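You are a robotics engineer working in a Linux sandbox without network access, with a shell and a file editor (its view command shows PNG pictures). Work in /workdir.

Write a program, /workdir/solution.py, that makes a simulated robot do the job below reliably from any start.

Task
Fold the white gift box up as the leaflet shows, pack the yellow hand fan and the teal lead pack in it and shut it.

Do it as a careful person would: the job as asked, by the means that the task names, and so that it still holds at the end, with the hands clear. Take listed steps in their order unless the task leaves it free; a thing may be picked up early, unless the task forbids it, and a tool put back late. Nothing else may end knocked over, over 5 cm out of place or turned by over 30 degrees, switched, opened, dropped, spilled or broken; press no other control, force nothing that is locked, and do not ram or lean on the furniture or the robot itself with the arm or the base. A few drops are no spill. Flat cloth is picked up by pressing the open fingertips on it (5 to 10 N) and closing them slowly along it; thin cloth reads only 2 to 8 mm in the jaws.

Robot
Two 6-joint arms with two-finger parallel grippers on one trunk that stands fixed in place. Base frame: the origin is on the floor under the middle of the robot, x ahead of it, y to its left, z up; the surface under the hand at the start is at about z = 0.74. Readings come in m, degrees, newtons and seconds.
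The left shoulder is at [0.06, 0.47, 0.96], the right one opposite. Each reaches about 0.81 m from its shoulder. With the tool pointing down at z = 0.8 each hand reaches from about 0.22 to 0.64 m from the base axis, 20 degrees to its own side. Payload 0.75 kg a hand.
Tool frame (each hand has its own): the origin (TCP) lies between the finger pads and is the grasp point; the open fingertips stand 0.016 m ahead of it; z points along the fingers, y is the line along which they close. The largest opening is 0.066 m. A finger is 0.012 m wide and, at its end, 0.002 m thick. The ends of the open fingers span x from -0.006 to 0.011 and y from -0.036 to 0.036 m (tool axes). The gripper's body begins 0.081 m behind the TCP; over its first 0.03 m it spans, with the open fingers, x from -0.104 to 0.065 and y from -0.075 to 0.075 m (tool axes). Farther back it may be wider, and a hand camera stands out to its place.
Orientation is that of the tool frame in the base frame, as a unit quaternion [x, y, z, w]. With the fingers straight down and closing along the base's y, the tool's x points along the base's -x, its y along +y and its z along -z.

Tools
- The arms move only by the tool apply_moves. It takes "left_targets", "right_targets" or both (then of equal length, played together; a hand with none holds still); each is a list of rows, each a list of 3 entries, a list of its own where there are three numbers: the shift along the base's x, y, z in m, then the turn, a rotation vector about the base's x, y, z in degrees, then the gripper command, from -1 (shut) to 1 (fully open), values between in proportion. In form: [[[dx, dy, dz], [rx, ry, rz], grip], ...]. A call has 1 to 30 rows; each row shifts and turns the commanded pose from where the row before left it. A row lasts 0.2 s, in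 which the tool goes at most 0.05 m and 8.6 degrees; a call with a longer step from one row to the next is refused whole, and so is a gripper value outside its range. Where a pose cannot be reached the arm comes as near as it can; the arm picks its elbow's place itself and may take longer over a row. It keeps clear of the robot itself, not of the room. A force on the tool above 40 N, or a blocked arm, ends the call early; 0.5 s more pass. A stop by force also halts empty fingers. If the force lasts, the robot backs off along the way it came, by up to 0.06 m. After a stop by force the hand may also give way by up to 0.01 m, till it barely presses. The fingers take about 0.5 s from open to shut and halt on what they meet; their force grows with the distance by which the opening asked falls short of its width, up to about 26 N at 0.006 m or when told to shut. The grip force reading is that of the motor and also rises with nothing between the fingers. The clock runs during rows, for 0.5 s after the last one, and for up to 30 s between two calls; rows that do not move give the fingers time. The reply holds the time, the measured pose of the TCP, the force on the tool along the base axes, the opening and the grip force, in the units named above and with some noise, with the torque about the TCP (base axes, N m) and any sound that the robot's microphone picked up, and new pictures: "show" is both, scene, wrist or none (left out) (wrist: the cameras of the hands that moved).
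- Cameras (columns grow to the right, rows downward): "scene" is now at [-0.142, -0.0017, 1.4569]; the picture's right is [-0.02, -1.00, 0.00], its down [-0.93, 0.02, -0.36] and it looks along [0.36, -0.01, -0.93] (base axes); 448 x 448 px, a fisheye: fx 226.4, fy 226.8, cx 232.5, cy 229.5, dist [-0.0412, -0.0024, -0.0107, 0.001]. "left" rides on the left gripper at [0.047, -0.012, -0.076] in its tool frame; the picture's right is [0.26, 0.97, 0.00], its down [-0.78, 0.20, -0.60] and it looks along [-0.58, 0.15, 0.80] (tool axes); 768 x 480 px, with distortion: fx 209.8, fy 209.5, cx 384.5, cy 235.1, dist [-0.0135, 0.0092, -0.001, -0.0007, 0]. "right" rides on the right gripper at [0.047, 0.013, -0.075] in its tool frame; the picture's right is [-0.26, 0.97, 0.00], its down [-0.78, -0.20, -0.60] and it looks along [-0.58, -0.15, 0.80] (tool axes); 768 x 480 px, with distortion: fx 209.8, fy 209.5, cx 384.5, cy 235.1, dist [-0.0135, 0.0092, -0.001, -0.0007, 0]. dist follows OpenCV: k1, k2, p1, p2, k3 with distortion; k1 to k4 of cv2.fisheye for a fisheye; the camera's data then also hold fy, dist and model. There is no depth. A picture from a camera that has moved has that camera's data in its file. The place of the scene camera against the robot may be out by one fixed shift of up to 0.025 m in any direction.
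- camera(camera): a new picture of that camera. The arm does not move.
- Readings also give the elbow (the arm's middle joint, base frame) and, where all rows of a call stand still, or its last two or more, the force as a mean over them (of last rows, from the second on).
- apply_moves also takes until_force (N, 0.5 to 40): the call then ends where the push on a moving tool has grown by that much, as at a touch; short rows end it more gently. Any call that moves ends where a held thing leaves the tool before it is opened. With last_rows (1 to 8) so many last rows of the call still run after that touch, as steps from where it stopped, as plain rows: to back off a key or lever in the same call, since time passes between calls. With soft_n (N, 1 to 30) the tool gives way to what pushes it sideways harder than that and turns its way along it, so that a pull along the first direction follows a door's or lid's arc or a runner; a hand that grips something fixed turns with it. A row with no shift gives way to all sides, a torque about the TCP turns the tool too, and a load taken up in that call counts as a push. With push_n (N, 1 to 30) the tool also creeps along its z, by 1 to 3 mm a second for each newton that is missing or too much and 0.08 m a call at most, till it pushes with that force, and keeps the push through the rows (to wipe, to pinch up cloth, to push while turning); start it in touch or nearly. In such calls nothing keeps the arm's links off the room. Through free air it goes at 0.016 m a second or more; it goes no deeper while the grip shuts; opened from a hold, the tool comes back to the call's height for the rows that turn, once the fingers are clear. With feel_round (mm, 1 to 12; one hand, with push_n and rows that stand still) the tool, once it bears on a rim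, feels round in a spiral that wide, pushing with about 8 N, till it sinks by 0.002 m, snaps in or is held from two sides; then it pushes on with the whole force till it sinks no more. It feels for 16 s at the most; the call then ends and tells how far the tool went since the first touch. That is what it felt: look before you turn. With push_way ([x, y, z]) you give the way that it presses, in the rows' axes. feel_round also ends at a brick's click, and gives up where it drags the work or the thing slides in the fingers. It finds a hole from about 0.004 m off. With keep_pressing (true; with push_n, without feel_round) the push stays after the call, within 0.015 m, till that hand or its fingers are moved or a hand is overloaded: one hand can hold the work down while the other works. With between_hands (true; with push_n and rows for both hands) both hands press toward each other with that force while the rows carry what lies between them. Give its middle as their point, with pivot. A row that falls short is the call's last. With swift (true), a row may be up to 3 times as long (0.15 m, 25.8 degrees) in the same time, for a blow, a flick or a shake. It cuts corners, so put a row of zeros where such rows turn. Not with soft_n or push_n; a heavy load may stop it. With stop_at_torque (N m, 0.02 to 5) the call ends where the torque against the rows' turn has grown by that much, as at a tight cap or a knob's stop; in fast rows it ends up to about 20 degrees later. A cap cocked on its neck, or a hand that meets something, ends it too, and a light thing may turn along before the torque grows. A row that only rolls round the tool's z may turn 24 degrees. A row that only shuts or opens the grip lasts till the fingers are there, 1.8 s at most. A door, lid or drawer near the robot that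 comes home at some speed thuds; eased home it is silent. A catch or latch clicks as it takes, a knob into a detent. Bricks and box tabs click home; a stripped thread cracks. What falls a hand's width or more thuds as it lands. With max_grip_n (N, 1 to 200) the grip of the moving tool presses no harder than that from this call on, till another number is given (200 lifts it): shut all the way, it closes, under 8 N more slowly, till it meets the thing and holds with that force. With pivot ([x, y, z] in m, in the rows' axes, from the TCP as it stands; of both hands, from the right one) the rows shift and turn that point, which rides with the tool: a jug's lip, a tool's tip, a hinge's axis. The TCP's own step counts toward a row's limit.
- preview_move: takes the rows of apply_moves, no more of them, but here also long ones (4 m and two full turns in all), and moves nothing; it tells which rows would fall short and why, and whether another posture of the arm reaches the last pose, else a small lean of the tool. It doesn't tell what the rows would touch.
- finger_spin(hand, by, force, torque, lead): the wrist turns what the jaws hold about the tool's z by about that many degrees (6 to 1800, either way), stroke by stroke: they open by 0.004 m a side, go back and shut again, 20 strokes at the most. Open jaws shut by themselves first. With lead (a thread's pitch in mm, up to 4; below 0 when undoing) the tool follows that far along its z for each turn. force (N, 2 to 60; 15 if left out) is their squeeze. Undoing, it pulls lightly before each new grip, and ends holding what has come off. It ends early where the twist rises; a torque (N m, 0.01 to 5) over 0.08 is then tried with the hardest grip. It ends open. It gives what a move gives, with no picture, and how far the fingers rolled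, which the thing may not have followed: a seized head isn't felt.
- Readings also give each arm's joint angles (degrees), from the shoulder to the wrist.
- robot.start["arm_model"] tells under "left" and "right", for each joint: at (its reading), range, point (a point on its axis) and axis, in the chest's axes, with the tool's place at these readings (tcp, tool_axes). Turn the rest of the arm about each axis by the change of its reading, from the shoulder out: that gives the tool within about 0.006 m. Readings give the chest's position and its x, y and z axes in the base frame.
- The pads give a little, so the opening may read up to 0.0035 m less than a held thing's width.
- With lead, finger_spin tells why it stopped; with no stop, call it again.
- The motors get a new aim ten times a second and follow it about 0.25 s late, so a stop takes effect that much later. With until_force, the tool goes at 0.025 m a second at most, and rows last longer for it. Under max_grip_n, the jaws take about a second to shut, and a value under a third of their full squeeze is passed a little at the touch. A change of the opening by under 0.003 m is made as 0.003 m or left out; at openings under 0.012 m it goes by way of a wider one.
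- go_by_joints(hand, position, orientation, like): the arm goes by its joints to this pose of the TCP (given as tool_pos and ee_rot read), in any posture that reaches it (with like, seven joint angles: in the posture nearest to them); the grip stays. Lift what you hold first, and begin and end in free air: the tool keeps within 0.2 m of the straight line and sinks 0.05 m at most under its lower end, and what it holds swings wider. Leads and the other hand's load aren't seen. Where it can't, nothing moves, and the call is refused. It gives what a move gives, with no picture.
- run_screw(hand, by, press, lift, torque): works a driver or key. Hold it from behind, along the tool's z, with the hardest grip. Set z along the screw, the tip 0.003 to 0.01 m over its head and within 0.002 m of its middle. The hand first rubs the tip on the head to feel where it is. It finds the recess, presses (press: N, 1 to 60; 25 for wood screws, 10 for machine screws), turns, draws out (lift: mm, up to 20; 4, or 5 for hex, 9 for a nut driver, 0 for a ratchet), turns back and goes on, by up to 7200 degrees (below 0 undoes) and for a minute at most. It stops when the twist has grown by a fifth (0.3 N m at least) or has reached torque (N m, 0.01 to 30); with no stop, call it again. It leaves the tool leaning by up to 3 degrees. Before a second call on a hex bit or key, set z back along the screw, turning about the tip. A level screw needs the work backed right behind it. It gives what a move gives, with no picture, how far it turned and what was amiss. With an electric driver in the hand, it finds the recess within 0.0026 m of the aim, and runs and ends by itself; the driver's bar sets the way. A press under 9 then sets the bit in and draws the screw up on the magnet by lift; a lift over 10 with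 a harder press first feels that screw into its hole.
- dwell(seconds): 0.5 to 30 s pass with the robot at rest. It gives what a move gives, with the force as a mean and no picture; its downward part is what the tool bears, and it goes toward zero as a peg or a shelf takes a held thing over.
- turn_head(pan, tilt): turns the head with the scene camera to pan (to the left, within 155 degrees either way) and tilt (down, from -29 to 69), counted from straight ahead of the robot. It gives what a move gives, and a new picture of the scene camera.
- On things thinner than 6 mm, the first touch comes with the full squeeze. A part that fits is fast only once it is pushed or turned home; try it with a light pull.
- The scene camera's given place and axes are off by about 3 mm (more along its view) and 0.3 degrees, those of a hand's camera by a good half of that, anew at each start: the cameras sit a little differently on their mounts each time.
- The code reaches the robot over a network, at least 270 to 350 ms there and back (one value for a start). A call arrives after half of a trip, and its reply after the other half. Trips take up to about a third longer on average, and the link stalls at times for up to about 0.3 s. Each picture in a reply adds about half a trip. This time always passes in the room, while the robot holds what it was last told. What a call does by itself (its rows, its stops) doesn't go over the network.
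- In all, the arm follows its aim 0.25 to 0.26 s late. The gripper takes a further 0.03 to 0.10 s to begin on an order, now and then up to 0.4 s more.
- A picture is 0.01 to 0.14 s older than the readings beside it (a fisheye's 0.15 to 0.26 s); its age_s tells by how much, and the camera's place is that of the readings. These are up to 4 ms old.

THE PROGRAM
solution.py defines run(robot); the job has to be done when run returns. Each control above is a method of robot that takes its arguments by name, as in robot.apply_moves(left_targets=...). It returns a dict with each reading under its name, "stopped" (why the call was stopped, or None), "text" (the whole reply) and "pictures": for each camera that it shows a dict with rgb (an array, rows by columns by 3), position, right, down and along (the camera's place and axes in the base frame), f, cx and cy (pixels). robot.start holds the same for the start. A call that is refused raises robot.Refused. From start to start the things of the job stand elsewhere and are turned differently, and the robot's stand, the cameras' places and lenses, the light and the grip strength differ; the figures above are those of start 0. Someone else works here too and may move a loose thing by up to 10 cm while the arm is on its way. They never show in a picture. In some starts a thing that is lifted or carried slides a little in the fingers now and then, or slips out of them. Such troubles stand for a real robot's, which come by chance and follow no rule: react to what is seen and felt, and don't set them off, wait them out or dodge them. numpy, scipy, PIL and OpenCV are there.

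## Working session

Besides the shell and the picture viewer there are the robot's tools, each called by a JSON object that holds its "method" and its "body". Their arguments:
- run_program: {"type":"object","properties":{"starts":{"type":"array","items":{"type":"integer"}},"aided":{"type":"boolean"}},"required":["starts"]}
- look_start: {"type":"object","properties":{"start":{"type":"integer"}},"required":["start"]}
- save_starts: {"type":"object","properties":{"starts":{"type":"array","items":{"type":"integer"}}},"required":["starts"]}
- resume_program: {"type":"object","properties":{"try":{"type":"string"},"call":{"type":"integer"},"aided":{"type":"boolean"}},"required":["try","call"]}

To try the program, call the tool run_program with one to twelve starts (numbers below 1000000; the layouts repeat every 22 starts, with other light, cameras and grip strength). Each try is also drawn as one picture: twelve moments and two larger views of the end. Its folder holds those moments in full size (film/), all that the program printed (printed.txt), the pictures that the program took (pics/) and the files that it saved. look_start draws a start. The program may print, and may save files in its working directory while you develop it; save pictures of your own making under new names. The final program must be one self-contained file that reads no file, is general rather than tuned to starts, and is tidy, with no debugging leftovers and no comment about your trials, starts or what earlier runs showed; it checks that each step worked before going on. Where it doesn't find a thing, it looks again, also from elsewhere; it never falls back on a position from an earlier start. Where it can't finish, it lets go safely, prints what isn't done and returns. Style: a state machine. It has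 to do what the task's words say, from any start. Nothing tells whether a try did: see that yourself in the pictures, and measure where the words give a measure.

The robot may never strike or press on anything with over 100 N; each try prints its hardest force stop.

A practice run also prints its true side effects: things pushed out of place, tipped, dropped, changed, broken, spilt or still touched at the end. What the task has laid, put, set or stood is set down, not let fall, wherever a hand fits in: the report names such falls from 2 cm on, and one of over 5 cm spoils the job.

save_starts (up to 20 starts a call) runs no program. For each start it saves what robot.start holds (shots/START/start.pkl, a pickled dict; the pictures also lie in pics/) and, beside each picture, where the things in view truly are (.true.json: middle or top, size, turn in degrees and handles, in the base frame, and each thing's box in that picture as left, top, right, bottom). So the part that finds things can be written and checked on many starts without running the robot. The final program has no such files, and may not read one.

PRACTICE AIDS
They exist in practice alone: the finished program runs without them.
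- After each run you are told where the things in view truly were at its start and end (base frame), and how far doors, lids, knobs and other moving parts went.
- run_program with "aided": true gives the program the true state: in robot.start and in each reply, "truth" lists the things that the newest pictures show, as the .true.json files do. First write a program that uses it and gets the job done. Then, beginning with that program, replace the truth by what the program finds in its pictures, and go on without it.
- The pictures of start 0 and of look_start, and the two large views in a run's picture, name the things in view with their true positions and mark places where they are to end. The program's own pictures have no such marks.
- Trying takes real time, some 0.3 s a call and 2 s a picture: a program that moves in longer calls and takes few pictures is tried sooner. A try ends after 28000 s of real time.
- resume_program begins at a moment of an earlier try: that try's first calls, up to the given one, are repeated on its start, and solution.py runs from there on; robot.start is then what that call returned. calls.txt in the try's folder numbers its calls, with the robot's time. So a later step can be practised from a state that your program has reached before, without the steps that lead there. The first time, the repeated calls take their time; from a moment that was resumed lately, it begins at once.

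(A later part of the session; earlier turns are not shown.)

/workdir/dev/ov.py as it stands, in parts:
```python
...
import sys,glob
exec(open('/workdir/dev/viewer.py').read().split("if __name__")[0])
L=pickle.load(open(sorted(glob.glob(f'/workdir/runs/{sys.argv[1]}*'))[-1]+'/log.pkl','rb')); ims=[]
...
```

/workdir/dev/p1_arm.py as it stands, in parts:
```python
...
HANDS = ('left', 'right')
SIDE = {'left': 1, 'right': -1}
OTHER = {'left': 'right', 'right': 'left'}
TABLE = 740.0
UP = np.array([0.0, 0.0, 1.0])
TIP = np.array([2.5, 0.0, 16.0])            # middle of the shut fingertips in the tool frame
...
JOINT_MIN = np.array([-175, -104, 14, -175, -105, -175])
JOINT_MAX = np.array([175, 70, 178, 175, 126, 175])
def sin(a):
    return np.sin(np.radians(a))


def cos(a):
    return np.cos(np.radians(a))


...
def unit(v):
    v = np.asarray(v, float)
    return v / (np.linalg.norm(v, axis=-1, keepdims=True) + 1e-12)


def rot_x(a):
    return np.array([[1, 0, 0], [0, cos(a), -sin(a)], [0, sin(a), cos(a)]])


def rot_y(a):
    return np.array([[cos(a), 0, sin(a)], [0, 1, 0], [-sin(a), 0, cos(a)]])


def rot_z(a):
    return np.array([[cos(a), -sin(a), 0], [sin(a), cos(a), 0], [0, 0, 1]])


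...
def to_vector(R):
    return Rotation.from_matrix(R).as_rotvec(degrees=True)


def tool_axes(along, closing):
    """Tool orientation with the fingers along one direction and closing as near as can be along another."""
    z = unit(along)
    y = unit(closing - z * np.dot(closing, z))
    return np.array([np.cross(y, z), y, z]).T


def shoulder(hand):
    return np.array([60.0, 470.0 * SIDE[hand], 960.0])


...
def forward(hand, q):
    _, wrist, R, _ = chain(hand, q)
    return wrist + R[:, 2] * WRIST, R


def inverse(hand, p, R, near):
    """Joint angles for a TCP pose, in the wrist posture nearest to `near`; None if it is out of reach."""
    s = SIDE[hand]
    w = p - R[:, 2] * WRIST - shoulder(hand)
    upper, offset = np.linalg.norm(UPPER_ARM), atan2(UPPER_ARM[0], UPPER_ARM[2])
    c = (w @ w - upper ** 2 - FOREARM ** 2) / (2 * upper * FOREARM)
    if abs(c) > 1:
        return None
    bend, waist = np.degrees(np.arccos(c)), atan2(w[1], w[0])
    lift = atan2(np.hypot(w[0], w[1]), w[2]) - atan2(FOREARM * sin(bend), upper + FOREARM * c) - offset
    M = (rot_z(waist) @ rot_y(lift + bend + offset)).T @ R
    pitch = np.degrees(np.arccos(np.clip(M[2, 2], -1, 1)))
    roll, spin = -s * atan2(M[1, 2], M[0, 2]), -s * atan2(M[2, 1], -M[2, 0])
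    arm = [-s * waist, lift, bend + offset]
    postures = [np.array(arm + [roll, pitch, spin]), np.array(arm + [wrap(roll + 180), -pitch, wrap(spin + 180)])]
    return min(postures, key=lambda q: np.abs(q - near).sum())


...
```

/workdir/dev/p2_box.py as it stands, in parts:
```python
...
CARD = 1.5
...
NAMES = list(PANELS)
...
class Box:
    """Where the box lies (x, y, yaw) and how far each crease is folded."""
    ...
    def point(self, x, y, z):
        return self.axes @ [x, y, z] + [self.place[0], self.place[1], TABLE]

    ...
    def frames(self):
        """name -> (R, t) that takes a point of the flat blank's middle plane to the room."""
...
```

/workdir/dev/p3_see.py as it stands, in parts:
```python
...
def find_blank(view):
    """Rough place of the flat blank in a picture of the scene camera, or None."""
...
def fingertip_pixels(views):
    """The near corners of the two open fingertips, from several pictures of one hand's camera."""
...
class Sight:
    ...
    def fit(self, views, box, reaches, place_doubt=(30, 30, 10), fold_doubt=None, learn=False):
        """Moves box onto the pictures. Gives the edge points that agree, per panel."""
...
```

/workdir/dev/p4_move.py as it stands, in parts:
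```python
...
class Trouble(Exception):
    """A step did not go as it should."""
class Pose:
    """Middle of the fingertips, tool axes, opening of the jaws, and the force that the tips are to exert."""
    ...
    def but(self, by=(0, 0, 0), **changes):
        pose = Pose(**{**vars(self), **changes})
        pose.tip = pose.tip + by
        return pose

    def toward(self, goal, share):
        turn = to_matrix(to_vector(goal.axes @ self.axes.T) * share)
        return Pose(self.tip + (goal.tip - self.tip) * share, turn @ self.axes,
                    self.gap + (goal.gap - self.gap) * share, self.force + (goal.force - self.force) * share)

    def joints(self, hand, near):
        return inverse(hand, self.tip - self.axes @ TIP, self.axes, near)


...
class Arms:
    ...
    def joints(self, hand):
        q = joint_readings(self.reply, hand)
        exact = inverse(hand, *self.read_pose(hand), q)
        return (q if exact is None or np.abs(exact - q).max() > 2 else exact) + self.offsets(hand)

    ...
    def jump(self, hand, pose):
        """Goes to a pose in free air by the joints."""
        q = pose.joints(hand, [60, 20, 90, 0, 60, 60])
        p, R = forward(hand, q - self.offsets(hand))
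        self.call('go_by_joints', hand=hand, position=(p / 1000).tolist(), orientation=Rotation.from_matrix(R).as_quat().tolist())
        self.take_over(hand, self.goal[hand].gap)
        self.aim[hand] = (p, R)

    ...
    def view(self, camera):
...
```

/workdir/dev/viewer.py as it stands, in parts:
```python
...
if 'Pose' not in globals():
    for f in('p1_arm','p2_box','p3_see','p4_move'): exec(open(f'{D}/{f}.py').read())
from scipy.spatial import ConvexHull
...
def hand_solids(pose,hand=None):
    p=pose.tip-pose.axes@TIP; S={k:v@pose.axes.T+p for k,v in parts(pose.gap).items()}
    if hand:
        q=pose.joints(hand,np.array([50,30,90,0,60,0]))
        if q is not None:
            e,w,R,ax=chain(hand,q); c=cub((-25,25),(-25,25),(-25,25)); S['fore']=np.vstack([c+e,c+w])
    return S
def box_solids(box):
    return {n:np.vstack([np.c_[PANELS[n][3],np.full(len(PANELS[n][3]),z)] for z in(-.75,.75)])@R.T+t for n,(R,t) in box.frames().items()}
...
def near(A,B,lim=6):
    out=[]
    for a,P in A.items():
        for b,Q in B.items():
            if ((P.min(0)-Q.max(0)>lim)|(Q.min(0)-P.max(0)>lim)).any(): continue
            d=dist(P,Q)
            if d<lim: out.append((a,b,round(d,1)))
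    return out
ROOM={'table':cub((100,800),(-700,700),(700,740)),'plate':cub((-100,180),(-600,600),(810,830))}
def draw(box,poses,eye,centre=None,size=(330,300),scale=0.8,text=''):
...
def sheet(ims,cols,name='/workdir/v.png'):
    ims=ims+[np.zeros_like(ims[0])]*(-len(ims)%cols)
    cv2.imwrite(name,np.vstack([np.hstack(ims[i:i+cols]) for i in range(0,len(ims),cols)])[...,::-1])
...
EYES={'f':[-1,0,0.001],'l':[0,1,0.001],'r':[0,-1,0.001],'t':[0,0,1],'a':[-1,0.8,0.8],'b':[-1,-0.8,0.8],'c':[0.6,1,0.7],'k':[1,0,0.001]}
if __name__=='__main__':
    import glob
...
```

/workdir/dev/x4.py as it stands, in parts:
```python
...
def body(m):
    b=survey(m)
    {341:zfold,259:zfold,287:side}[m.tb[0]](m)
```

```bash
cd /workdir; cat > dev/p5_hands.py <<'E'
# ---------------------------------------------------------------- working on the box
# Places and directions are given in the box's frame for the left hand, and mirrored for the right.

X, Y = np.array([1.0, 0.0, 0.0]), np.array([0.0, 1.0, 0.0])
OPEN = 66.0


def lean(inward=0, ahead=0):
    """The way the fingers point: down, but turned toward the other hand and toward the lid."""
    return rot_x(-inward) @ rot_y(-ahead) @ -UP


def arc(hinge, out, angle, radius):
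    """The point at that radius on a panel that lay along `out` and has been folded up by angle."""
    return hinge + (out * cos(angle) + UP * sin(angle)) * radius


class Hands(Arms):
    """Poses and small moves at the box."""

    def __init__(self, robot):
        super().__init__(robot)
        self.box = None
        self.headroom = 120.0

    def mirror(self, hand):
        return self.box.axes * [1, SIDE[hand], 1]

    def local(self, hand, point):
        return self.box.local(point) * [1, SIDE[hand], 1]

    def at(self, hand, point, along=-UP, closing=Y, gap=0, finger=0, force=(0, 0, 0), frame=None):
        """A pose with the point between the fingertips, or at the one on the side `finger` (1 or -1) of closing."""
        R, origin = frame or (self.box.axes, self.box.point(0, 0, 0))
        M = R * [1, SIDE[hand], 1]
        axes = tool_axes(M @ along, M @ closing * SIDE[hand])
        return Pose(origin + M @ point - axes[:, 1] * SIDE[hand] * finger * gap / 2, axes, gap, self.mirror(hand) @ force)

    def overhead(self, hand, pose):
        """The pose raised over everything on the table, and drawn in as far as the arm needs."""
        pose = pose.but(tip=[*pose.tip[:2], max(pose.tip[2], TABLE + self.headroom)], force=(0, 0, 0))
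        while (q := pose.joints(hand, POSTURE)) is None or q[2] < 36:
            pose = pose.but(unit(shoulder(hand) - pose.tip) * [8, 8, 0])
        return pose

    def travel(self, goals, **options):
        """Takes each hand up, across by its joints, and down to its goal."""
        paths = {}
        for hand, goal in goals.items():
            ends = [self.overhead(hand, pose) for pose in (self.goal[hand], goal)]
            a, b = (pose.joints(hand, POSTURE) for pose in ends)
            paths[hand] = [ends[0]]
            for share in np.linspace(0, 1, 5)[1:]:
                p, R = forward(hand, a + (b - a) * share)
                paths[hand].append(self.overhead(hand, Pose(p + R @ TIP, R, goal.gap)))
            paths[hand].append(goal)
        self.sure(self.move(paths, step=45, turn=8.3, **options))

    def sure(self, moved):
        if not moved:
            raise Trouble('a move was stopped: ' + str(self.reply['stopped']))

    def aside(self, hand):
        """A pose out of the other hand's way, with the box in the camera's view."""
        return self.at(hand, [-10, 235, self.headroom + 20], lean(15), Y + 0.6 * X, OPEN)

    def hold(self, hand, x, y, force, along, closing=Y):
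        """Presses the box on the table with the shut fingertips."""
        pose = self.at(hand, [x, y, CARD + 1.5], along, closing)
        self.travel({hand: pose.but(8 * UP)})
        self.settle(hand)
        self.sure(self.move({hand: [pose, pose.but(force=-force * UP)]}, step=4))

    def let_go(self, hand):
        """Lifts a hand that holds the box down and takes it aside."""
        pose = self.pose(hand).but(gap=self.goal[hand].gap)
        self.sure(self.move({hand: [pose, pose.but(15 * UP), self.overhead(hand, pose)]}))
        self.travel({hand: self.aside(hand)}, rest=1, show='wrist')

    def scoop(self, hand, hinge, out, length, push, tilt=8):
        """Lifts a flat panel by its edge with the pad of one open finger. Gives a maker of poses on its arc."""
        hinge = np.array([*hinge, 0.0])

        def finger(angle, radius, push=0, down=0):
            force = -arc(0, out, angle, push) - down * UP
            return self.at(hand, arc(hinge, out, angle, radius), -arc(0, out, 90 - tilt, 1), out, OPEN, 1, force)

        def where():
            pose = self.pose(hand)
            return self.local(hand, pose.tip + pose.axes[:, 1] * SIDE[hand] * OPEN / 2) - hinge

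        self.travel({hand: finger(0, length + 3.5).but(8 * UP)})
        self.settle(hand)
        self.sure(self.move({hand: [finger(0, length + 3.5), finger(0, length + 3.5, down=2.5)]}, step=4))
        self.sure(self.move({hand: finger(0, length, push + 1.5, 2)}, rest=2))
        self.note('edge', where())
        hinge = hinge + where() @ UP * UP + np.clip(where() @ out - length, -2, 2) * out
        path = [finger(0, length, push + 1, 1)] + [finger(angle, length, push) for angle in (0, 3, 15, 27, 39, 51, 63, 75)]
        self.sure(self.move({hand: path}))
        return finger

    def look(self, cameras, doubt=None, place=(20, 20, 8)):
        """Fits the box's place, and the folds named in doubt, to new pictures."""
        views = [self.view(camera) for camera in cameras]
        return self.sight.fit(views, self.box, (25, 15, 8, 4, 3), place, doubt)

    def note(self, *what):
        pass


E
cat > dev/p6_job.py <<'E'
# ---------------------------------------------------------------- the job

WORK_X = 390.0      # the box stands this far ahead, so that the front wall clears the robot's trunk


class Job(Hands):

    def survey(self):
        for hand in HANDS:
            self.jump(hand, Pose([330, SIDE[hand] * 330, 960], rot_z(-SIDE[hand] * 45) @ tool_axes(-UP, Y), OPEN))
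        self.call('turn_head', pan=0, tilt=62)
        views = [self.view('scene')]
        self.box = find_blank(views[0])
        middle = np.clip(self.box.place[1], -60, 60)
        for x, y, z, inward, ahead, spin in ((330, 200, 900, 0, 0, 80), (420, 130, 880, 35, 20, 40),
                                             (380, 130, 860, 10, -10, 0), (310, 130, 850, 30, 0, 50)):
            self.move({hand: Pose([x, middle + s * y, z], rot_x(-s * inward) @ rot_y(-ahead) @ rot_z(-s * spin) @ tool_axes(-UP, Y), OPEN)
                       for hand, s in SIDE.items()}, rest=1, show='wrist')
            views += [self.view(hand) for hand in HANDS]
        for hand in HANDS:
            own = [view for view in views if view.name == hand]
            self.sight.fingertips[hand] = (own[0], fingertip_pixels(own))
        self.sight.fit(views, self.box, (40, 30, 20, 12, 6, 3, 3), learn=True)
        for hand in HANDS:
            self.goal[hand] = self.pose(hand).but(gap=OPEN)

    def crease_wing(self, hand):
        """Scoops a wing off the table and irons it onto the lid, so that it stands up by itself."""
        finger = self.scoop(hand, (190, 110), Y, 65.5, 3)
        self.sure(self.move({hand: [finger(angle, 42) for angle in (98, 120, 140, 158)] + [finger(172, 42, down=3)]}, step=12, rest=1))
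        self.sure(self.move({hand: [finger(150, 46), finger(125, 62), finger(105, 85), finger(85, 105)]}, step=20, rest=2, show='wrist'))
        self.box.folds[hand + ' wing'] = 92

    def wing_grip(self, hand, back=0, lid=0, gap=0, out=0, force=(0, 0, 0), wing=80, place=None):
        """The pose that holds a wing, with the back wall at one angle and the lid at another to the table."""
        box = Box(self.box.place if place is None else place, {**self.box.folds, 'back': back, 'lid': lid - back, hand + ' wing': wing})
        along = -X * sin(15) - Y * cos(15)
        self.shape = box
        return self.at(hand, [186, 140, 0] - along * out, along, -UP, gap, 0, force, box.frames()[hand + ' wing'])

    def pinch_wing(self, hand, back=0, lid=0):
        self.travel({hand: self.wing_grip(hand, back, lid, 50, 55, wing=88)})
        self.sure(self.move({hand: [self.wing_grip(hand, back, lid, 50, wing=88), self.wing_grip(hand, back, lid, wing=88)]}, step=15, rest=3))
        if self.gap(hand) < 0.4:
            raise Trouble(f'the {hand} wing is not in the jaws')

    def carry(self, hand, place, back=0, lid=0):
        places = [self.box.place + (np.array(place) - self.box.place) * share for share in np.linspace(0, 1, 5)]
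        self.sure(self.move({hand: [self.wing_grip(hand, back, lid, place=p) for p in places]}, step=10, turn=3, rest=1))
        self.box.place = places[-1]

    def wings(self):
        hand = self.near = 'left' if self.box.place[2] > 0 else 'right'
        other = OTHER[hand]
        self.travel({hand: self.aside(hand)})
        self.hold(other, 30, 10, 15, lean(28, 8))
        self.crease_wing(hand)
        self.pinch_wing(hand)
        self.let_go(other)
        self.carry(hand, [np.clip(self.box.place[0], 262, 310), 0, 0])
        self.travel({other: self.aside(other)}, rest=1, show='wrist')
        self.look([other])
        self.move({hand: self.wing_grip(hand, wing=68, force=-12 * UP)}, step=6, turn=4)
        self.crease_wing(other)
        self.move({hand: self.wing_grip(hand)}, step=6, turn=4)

    def back_wall(self):
        hand, other = self.near, OTHER[self.near]

        def grip(back, lid, bend=0, press=0):
            force = (UP * cos(back) - X * sin(back)) * bend - arc(0, X, back, press)
            return self.wing_grip(hand, back, lid, force=force)

        self.hold(other, 30, 10, 12, lean(28, 8))
        self.sure(self.move({hand: [grip(20, 15, 1.3), grip(55, 35, 2, 1), grip(40, 35)]}, step=10, turn=4))
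        self.let_go(other)
        self.carry(hand, [360, 0, 0], 40, 35)
        self.box.folds.update(back=35, lid=0)
        self.look(HANDS, {'back': 8, 'lid': 8})
        self.hold(other, -38, 35, 14, lean(15), -X)
        path = [grip(70, 30, 2.5, 2), grip(100, 25, 2.5, 3), grip(130, 20, 2.5, 3), grip(150, 18, 2.5, 1), grip(166, 16, 4)]
        for p in path:
            self.sure(self.move({hand: p}, step=8, turn=4, rest=1))
        self.sure(self.move({hand: [grip(145, 14, 1.8), grip(120, 12, 1), grip(92, 8)]}, step=10, rest=1))
        self.let_go(other)
        self.carry(hand, [WORK_X + 12, 0, 0], 92, 8)
        self.sure(self.move({hand: grip(100, 8)}, step=10, rest=1))
        self.sure(self.move({hand: [self.wing_grip(hand, 100, 8, 40, wing=88), self.wing_grip(hand, 100, 8, 40, 70, wing=88)]}, step=15))
        self.headroom = 175
        self.travel({hand: self.aside(hand) for hand in HANDS}, rest=1, show='wrist')
        self.box.folds.update({'back': 90, 'lid': -80, 'left back ear': -22, 'right back ear': -22})
        self.look(HANDS, {'back': 8, 'lid': 8, 'left wing': 8, 'right wing': 8, 'left back ear': 10, 'right back ear': 10})

    def front_wall(self):
        hand, other = 'right', 'left'
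        self.hold(other, 34, 22, 15, lean(26, 8), -X)
        finger = self.scoop(hand, (-53.5, 24), -X, 75, 3.5, tilt=5)
        hinge = np.array([-53.5, 48, 0])

        def pusher(angle, radius=58, gap=0, down=0):
            self.shape = Box(self.box.place, {**self.box.folds, 'front': min(angle, 165)})
            return self.at(hand, arc(hinge, -X, angle, radius) - arc(0, -X, angle + 90, 3), lean(18, 8), -X, gap, 1, -down * UP)

        self.sure(self.move({hand: [pusher(85, 62, 30)] + [pusher(angle) for angle in (100, 120, 140, 155)] + [pusher(168, down=3)]}, step=10, rest=1))
        self.sure(self.move({hand: [pusher(145), pusher(120), pusher(95), pusher(70, 70)]}, step=12))
        self.box.folds['front'] = 88
        self.travel({hand: self.aside(hand)}, rest=1, show='wrist')
        self.let_go(other)
        self.look(HANDS, {'front': 8, 'back': 8, 'lid': 8})


E
sed -i 's/^JOINT_MAX = .*/&\nPOSTURE = np.array([50, 20, 90, 0, 60, 0])  # picks the wrist posture with the wrist bent down/' dev/p1_arm.py
python3 - <<'E'
s=open('/workdir/dev/p4_move.py').read()
s=s.replace("q = pose.joints(hand, [60, 20, 90, 0, 60, 60])","q = pose.joints(hand, POSTURE)")
open('/workdir/dev/p4_move.py','w').write(s)
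s=open('/workdir/dev/p1_arm.py').read()
s=s.replace('''def inverse(hand, p, R, near):
    """Joint angles for a TCP pose, in the wrist posture nearest to `near`; None if it is out of reach."""''','''def inverse(hand, p, R, near=None):
    """Joint angles for a TCP pose, with the wrist bent as at `near` or else down; None if it is out of reach."""''')
s=s.replace("    return min(postures, key=lambda q: np.abs(q - near).sum())","    return postures[0] if near is None else min(postures, key=lambda q: np.abs(q - near).sum())")
s=s.replace("POSTURE = np.array([50, 20, 90, 0, 60, 0])  # picks the wrist posture with the wrist bent down\n","")
open('/workdir/dev/p1_arm.py','w').write(s)
for f in('p4_move','p5_hands'):
    s=open(f'/workdir/dev/{f}.py').read().replace(', POSTURE)',')').replace('def joints(self, hand, near):','def joints(self, hand, near=None):'); open(f'/workdir/dev/{f}.py','w').write(s)
E
cat > dev/dbg.py <<'E'
import pickle,time,traceback,sys
np.set_printoptions(precision=1,suppress=True,linewidth=200)
def short(n): return n if ' ' not in n else ''.join(w[0] for w in n.split())
TN={'back wall':'back','front wall':'front','lid':'lid','tuck flap':'flap'}
for _h in HANDS:
    for a,b in(('front ear','front ear'),('back ear','back ear'),('lid wing','wing'),('outer wall','outer'),('wall top','top'),('inner wall','inner')): TN[_h+' '+a]=_h+' '+b
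def caller():
    f=sys._getframe(2); n=[]
    while f and len(n)<2:
        if f.f_code.co_name not in('move','call','sure','view','_row','note','<dictcomp>','<listcomp>','body','run','<module>'): n.append(f.f_code.co_name[:10])
        f=f.f_back
    return '<'.join(n)
class Dbg(Job):
    SKIP=('robot','reply','log','sight','goal','box','t0','n0','quiet','mute','shape','tt','last','tag')
    def __init__(s,robot):
        s.n0=0; s.log=[]; s.tag=''; s.quiet=False; s.mute=False; s.tf={}; s.tb=None; s.last={}; s.tt={}; s.gauge=np.zeros(3)
        Job.__init__(s,robot); s.t0=time.time(); s.truth(robot.start)
    def truth(s,r):
        for t in r.get('truth') or []:
            n=t['name'].replace('white gift box','').strip(); s.tt[n]=t
            if 'now' in t: s.tf[TN.get(n,n)]=t['now']
            if n=='': s.tb=(round(t['centre'][0]*1000),round(t['centre'][1]*1000),t['yaw']+90,t.get('tilt'))
    def changes(s):
        now={short(k):round(v) for k,v in s.tf.items()}; now['box']=s.tb
        d={k:v for k,v in now.items() if (v!=s.last.get(k) if k=='box' else abs(v-s.last.get(k,0))>1)}; s.last.update(d)
        return ' '.join('%s=%s'%kv for kv in sorted(d.items())).replace(', ',',')
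    def note(s,*a): print('  .',*a)
    def call(s,control,**a):
        r=Job.call(s,control,**a); s.truth(r); s.tag=caller()
        s.log.append(dict(tag=s.tag,control=control,r=r,goal={h:vars(g) for h,g in s.goal.items()},error=dict(s.sight.error),tf=dict(s.tf),tb=s.tb,tt=dict(s.tt),n=s.n0+len(s.log)+1,gauge=s.gauge,state=pickle.dumps(s.state())))
        snd=[l for l in r['text'].split('\n') if 'sound' in l or 'click' in l or 'hear' in l or 'reach' in l]
        if snd or r['stopped']: print('  !!',s.n0+len(s.log),r['stopped'],snd)
        return r
    def move(s,paths,**k):
        ok=Job.move(s,paths,**k); c=s.changes() if s.tb else ''; t=''
        for h in paths:
            if s.box is None: break
            p=s.pose(h); e=(p.tip-s.goal[h].tip)@s.mirror(h)
            if not s.quiet and('travel' not in s.tag or np.abs(e).max()>6): t+=' %s e%s'%(h[0],e.round().astype(int))+(' w%.1f'%p.gap if s.goal[h].gap<10 and p.gap>.3 else '')
        if t or(c and not s.mute): print('#%d'%(s.n0+len(s.log)),s.tag+t,'|',c)
        return ok
    def survey(s):
        q=s.quiet; s.quiet=True; r=Job.survey(s); s.quiet=q
        if s.tb: s.gauge=s.box.place-s.tb[:3]
        print('box',s.box.place,'gauge',s.gauge); return r
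    def look(s,cameras,doubt=None,*a,**k):
        n=Job.look(s,cameras,doubt,*a,**k)
        if s.log: s.log[-1]['state']=pickle.dumps(s.state())
        print('  look',s.n0+len(s.log),'t%.0f'%s.reply['time_s'],s.box.place.round(),'err',s.box.place-s.gauge-s.tb[:3] if s.tb else '',sum(n.values()),' '.join('%s=%.0f/%.0f(%d)'%(short(f),s.box.folds[f],s.tf.get(f,np.nan),n[f]) for f in doubt or {})); return n
    def state(s):
        d={k:v for k,v in vars(s).items() if k not in s.SKIP}
        d.update(goal={h:vars(g) for h,g in s.goal.items()},error=s.sight.error,box=s.box and vars(s.box)); return d
    def restore(s,blob,n):
        import base64
        d=pickle.loads(base64.b64decode(blob)); s.n0=n
        s.goal={h:Pose(**g) for h,g in d.pop('goal').items()}; s.sight.error=d.pop('error'); s.box=Box(**d.pop('box')); vars(s).update(d); s.changes()
    def done(s):
        if s.log: s.log[-1]['state']=pickle.dumps(s.state())
        pickle.dump(s.log,open('log.pkl','wb')); print('real %.0f'%(time.time()-s.t0),s.tb,' '.join('%s=%.0f'%(short(n),v) for n,v in sorted(s.tf.items()) if abs(v)>1))
def run(robot):
    m=Dbg(robot)
    if 'STATE' in globals(): m.restore(*STATE)
    try: body(m)
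    except Exception: print(traceback.format_exc()[-500:])
    finally: m.done()
E
cat > dev/dry.py <<'E'
"""dry.py x,y,yaw|all step,step [eyes] [moves] : kinematic dry run, reports reach and clearance, draws the end pose of moves"""
import sys,os
exec(open(os.path.dirname(os.path.abspath(__file__))+'/viewer.py').read().split("if __name__")[0])
for f in('p5_hands','p6_job','dbg')+tuple(os.environ.get('X','').split()): exec(open(f'{D}/{f}.py').read())
LAY=[(365,-142,-29),(305,-15,-31),(312,18,4),(331,29,-7),(338,-105,30),(341,78,-24),(259,34,-14),(337,9,-9),(296,-35,-16),(299,-58,-15),(323,2,-30),(291,80,13),(318,58,-6),(332,-47,0),(254,22,5),(297,-46,2),(283,-63,-4),(281,18,-10),(287,-13,-6),(329,-56,24),(282,-70,-24),(286,-5,-23)]
class Dry(Job):
    def __init__(s,place):
        s.box=Box(place); s.ims=[]; s.t=0; s.n=0; s.eyes=''; s.only=None; s.headroom=120; s.shape=None; s.mute=False; s.near='right'
        s.goal={h:Pose([310,SIDE[h]*130+np.clip(place[1],-60,60),850],rot_x(-SIDE[h]*30)@rot_z(-SIDE[h]*50)@tool_axes(-UP,Y),66) for h in HANDS}; s.q={h:s.goal[h].joints(h) for h in HANDS}
        s.reply={'text':'click','stopped':None}
    def pose(s,h): return s.goal[h]
    def settle(s,*a): pass
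    def gap(s,h): return max(s.goal[h].gap,1)
    def felt(s,h): return s.goal[h].force
    def call(s,*a,**k): pass
    def look(s,*a,**k): return dict.fromkeys(NAMES,50)
    def move(s,paths,step=30,turn=7,rest=0,**k):
        tag=caller(); s.n+=1; W={}; free='travel' in tag or 'let_go' in tag
        paths={h:p if isinstance(p,list) else [p] for h,p in paths.items()}
        B=box_solids(s.shape if s.shape and not free else s.box)
        for i in range(max(map(len,paths.values()))):
            legs={h:(s.goal[h],p[min(i,len(p)-1)]) for h,p in paths.items()}
            n=1+int(max(max(np.linalg.norm(b.tip-a.tip)/step,np.linalg.norm(to_vector(b.axes@a.axes.T))/turn) for a,b in legs.values())); s.t+=n*.2
            for j in range(1,n+1):
                for h,(a,b) in legs.items():
                    s.goal[h]=a.toward(b,j/n); q=s.goal[h].joints(h,s.q[h])
                    if q is None: W[h+' UNREACH']=s.goal[h].tip; continue
                    if (q<JOINT_MIN).any() or (q>JOINT_MAX).any() or np.abs(q-s.q[h]).max()>60: W[h+' LIMIT']=q.round()
                    if q[4]<15: W[h+' singular']=min(W.get(h+' singular',99),round(q[4]))
                    if q[2]<30: W[h+' stretched']=round(q[2])
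                    s.q[h]=q
                if (j==n or j%3==0) and not s.mute:
                    S={h:hand_solids(s.goal[h],h) for h in HANDS}
                    hits=[('L'+a,'R'+b,d) for a,b,d in near(S['left'],S['right'],24)]
                    for h in paths:
                        hits+=[(h[0]+a,b,d) for a,b,d in near(S[h],ROOM,22) if not(b=='table' and(a[0]=='f' or d>12))]
                        if free: hits+=[(h[0]+a,b,d) for a,b,d in near(S[h],B,3) if not(a[0]=='f' and b=='floor')]
                    for a,b,d in hits: W[a+'/'+b]=min(W.get(a+'/'+b,99),d)
        s.t+=0.9+rest*.2
        for h in HANDS if not s.mute else():
            for a,b,d in near(hand_solids(s.goal[h],h),B,5):
                if a[0]!='f' or a=='fore' or (d<.01 and os.environ.get('F')): W[h[0]+a+'/'+b]=d
        if W and not s.mute: print(' ',s.n,tag,str(W).replace("'",'').replace('array',''))
        if(s.only is None and not free) or s.n in(s.only or()): s.ims+=[draw(s.shape if s.shape and not free else s.box,s.goal,s.box.axes@EYES[e],text='%d %s'%(s.n,tag),size=(260,240),scale=.6) for e in s.eyes if not s.mute]
        if free: s.shape=None
        return True
if __name__=='__main__':
    a=sys.argv[1]
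    for place in LAY if a=='all' else [LAY[int(i)] for i in a.split(',')]:
        m=Dry(place); m.eyes=sys.argv[3] if len(sys.argv)>3 else ''; print(LAY.index(place),place)
        if len(sys.argv)>4: m.only=list(map(int,sys.argv[4:]))
        for step in sys.argv[2].split(','): m.mute=step[0]=='_'; eval('m.'+step.lstrip('_').replace(';',',')+('' if step[-1]==')' else '()'))
    print('time',round(m.t))
    if m.ims: sheet(m.ims,5 if len(m.eyes)==1 else 6 if len(m.eyes)==3 else 4)
E
python3 dev/dry.py 2,5,6,0,4,14 wings; python3 dev/dry.py 2,6 _wings,back_wall,front_wall
```

```text
2 (312, 18, 4)
  21 crease_win<wings {right LIMIT: ([42., 70., 28.,  6., 77., 41.]), right stretched: 28}
  22 crease_win<wings {right stretched: 30}
5 (341, 78, -24)
  21 crease_win<wings {left LIMIT: ([42., 70., 28.,  6., 77., 41.]), left stretched: 28}
  22 crease_win<wings {left stretched: 30}
6 (259, 34, -14)
0 (365, -142, -29)
  2 travel<hold {left stretched: 26, left UNREACH: ([ 396.1, -147.8,  751. ])}
  3 hold<wings {left UNREACH: ([ 396.1, -147.8,  743. ])}
  12 let_go<wings {left UNREACH: ([ 384.7, -126.9,  809. ]), left stretched: 30}
  21 crease_win<wings {left LIMIT: ([42., 70., 28.,  6., 77., 41.]), left stretched: 28}
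  22 crease_win<wings {left stretched: 30}
4 (338, -105, 30)
  21 crease_win<wings {right LIMIT: ([42., 70., 28.,  6., 77., 41.]), right stretched: 28}
  22 crease_win<wings {right stretched: 30}
14 (254, 22, 5)
time 56
2 (312, 18, 4)
  42 back_wall {left stretched: 21, left UNREACH: ([503.8, 113.4, 921.7])}
  44 travel<hold {lrail/left wing: 0.0, lf-1/back: 2.2, lf-1/lid: 2.8, lrail/lid: 4.6}
  45 hold<front_wall {lrail/back: 0.0, lrail/lid: 0.0, lrail/left wing: 0.0}
  46 travel<scoop {lrail/back: 0.0, lrail/lid: 0.0, lrail/left wing: 0.0}
  47 scoop<front_wall {lrail/back: 0.0, lrail/lid: 0.0, lrail/left wing: 0.0}
  48 scoop<front_wall {Lrail/Rcam: 23.9, lrail/back: 0.0, lrail/lid: 0.0, lrail/left wing: 0.0}
  49 scoop<front_wall {Lrail/Rcam: 20.7, Lcam/Rrail: 21.4, Lcam/Rf+1: 10.3, lrail/back: 0.0, lrail/lid: 0.0, lrail/left wing: 0.0}
  50 front_wall {Lcam/Rcam: 21.8, lrail/back: 0.0, lrail/lid: 0.0, lrail/left wing: 0.0, rrail/right wing: 0.0}
  51 front_wall {lrail/back: 0.0, lrail/lid: 0.0, lrail/left wing: 0.0}
  52 travel<front_wall {lrail/front: 0.0, lrail/back: 0.0, lrail/lid: 0.0, lrail/left wing: 0.0}
  53 let_go<front_wall {lf-1/back: 2.2, lf-1/lid: 2.8, lrail/front: 0.0, lrail/back: 0.0, lrail/lid: 0.0, lrail/left wing: 0.0}
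6 (259, 34, -14)
  24 travel<hold {left singular: 13}
  25 hold<back_wall {left singular: 12}
  27 let_go<back_wall {left singular: 12}
  42 back_wall {right stretched: 21, right UNREACH: ([ 503.8, -113.4,  921.7])}
  44 travel<hold {lrail/left wing: 0.0, lf-1/back: 2.2, lf-1/lid: 2.8, lrail/lid: 4.6}
  45 hold<front_wall {lrail/back: 0.0, lrail/lid: 0.0, lrail/left wing: 0.0}
  46 travel<scoop {lrail/back: 0.0, lrail/lid: 0.0, lrail/left wing: 0.0}
  47 scoop<front_wall {lrail/back: 0.0, lrail/lid: 0.0, lrail/left wing: 0.0}
  48 scoop<front_wall {Lrail/Rcam: 23.9, lrail/back: 0.0, lrail/lid: 0.0, lrail/left wing: 0.0}
  49 scoop<front_wall {Lrail/Rcam: 20.7, Lcam/Rrail: 21.4, Lcam/Rf+1: 10.3, lrail/back: 0.0, lrail/lid: 0.0, lrail/left wing: 0.0}
  50 front_wall {Lcam/Rcam: 21.8, lrail/back: 0.0, lrail/lid: 0.0, lrail/left wing: 0.0, rrail/right wing: 0.0}
  51 front_wall {lrail/back: 0.0, lrail/lid: 0.0, lrail/left wing: 0.0}
  52 travel<front_wall {lrail/front: 0.0, lrail/back: 0.0, lrail/lid: 0.0, lrail/left wing: 0.0}
  53 let_go<front_wall {lf-1/back: 2.2, lf-1/lid: 2.8, lrail/front: 0.0, lrail/back: 0.0, lrail/lid: 0.0, lrail/left wing: 0.0}
time 147
```

```bash
cd /workdir; ls; ls dev; wc -l dev/*.py
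```

```text
__pycache__
all_left.png
all_scene.png
dev
geo.py
mk
pics
runs
shots
solution.py
start0
tab.py
v.png
an1.py
an2.py
an3.py
an4.py
an5.py
an6.py
an7.py
an8.py
dbg.py
dry.py
e1.py
e2.py
e3.py
e4.py
e5.py
e6.py
kin.py
mot0.py
mot1.py
ov.py
p1_arm.py
p2_box.py
p3_see.py
p4_move.py
p5_hands.py
p6_job.py
sheet.py
st.py
state.py
t1.py
t2.py
viewer.py
vis.py
x0.py
x1.py
x2.py
x3.py
x4.py
x5.py
    10 dev/an1.py
    36 dev/an2.py
    42 dev/an3.py
    15 dev/an4.py
    17 dev/an5.py
    18 dev/an6.py
    19 dev/an7.py
    21 dev/an8.py
    65 dev/dbg.py
    54 dev/dry.py
    19 dev/e1.py
    19 dev/e2.py
    26 dev/e3.py
    11 dev/e4.py
    10 dev/e5.py
    33 dev/e6.py
    30 dev/kin.py
    49 dev/mot0.py
    72 dev/mot1.py
    18 dev/ov.py
   119 dev/p1_arm.py
   118 dev/p2_box.py
   237 dev/p3_see.py
   140 dev/p4_move.py
   110 dev/p5_hands.py
   111 dev/p6_job.py
    16 dev/sheet.py
     1 dev/st.py
     4 dev/state.py
    14 dev/t1.py
    10 dev/t2.py
    73 dev/viewer.py
    24 dev/vis.py
    52 dev/x0.py
    32 dev/x1.py
    47 dev/x2.py
    18 dev/x3.py
    45 dev/x4.py
    20 dev/x5.py
  1775 total
```

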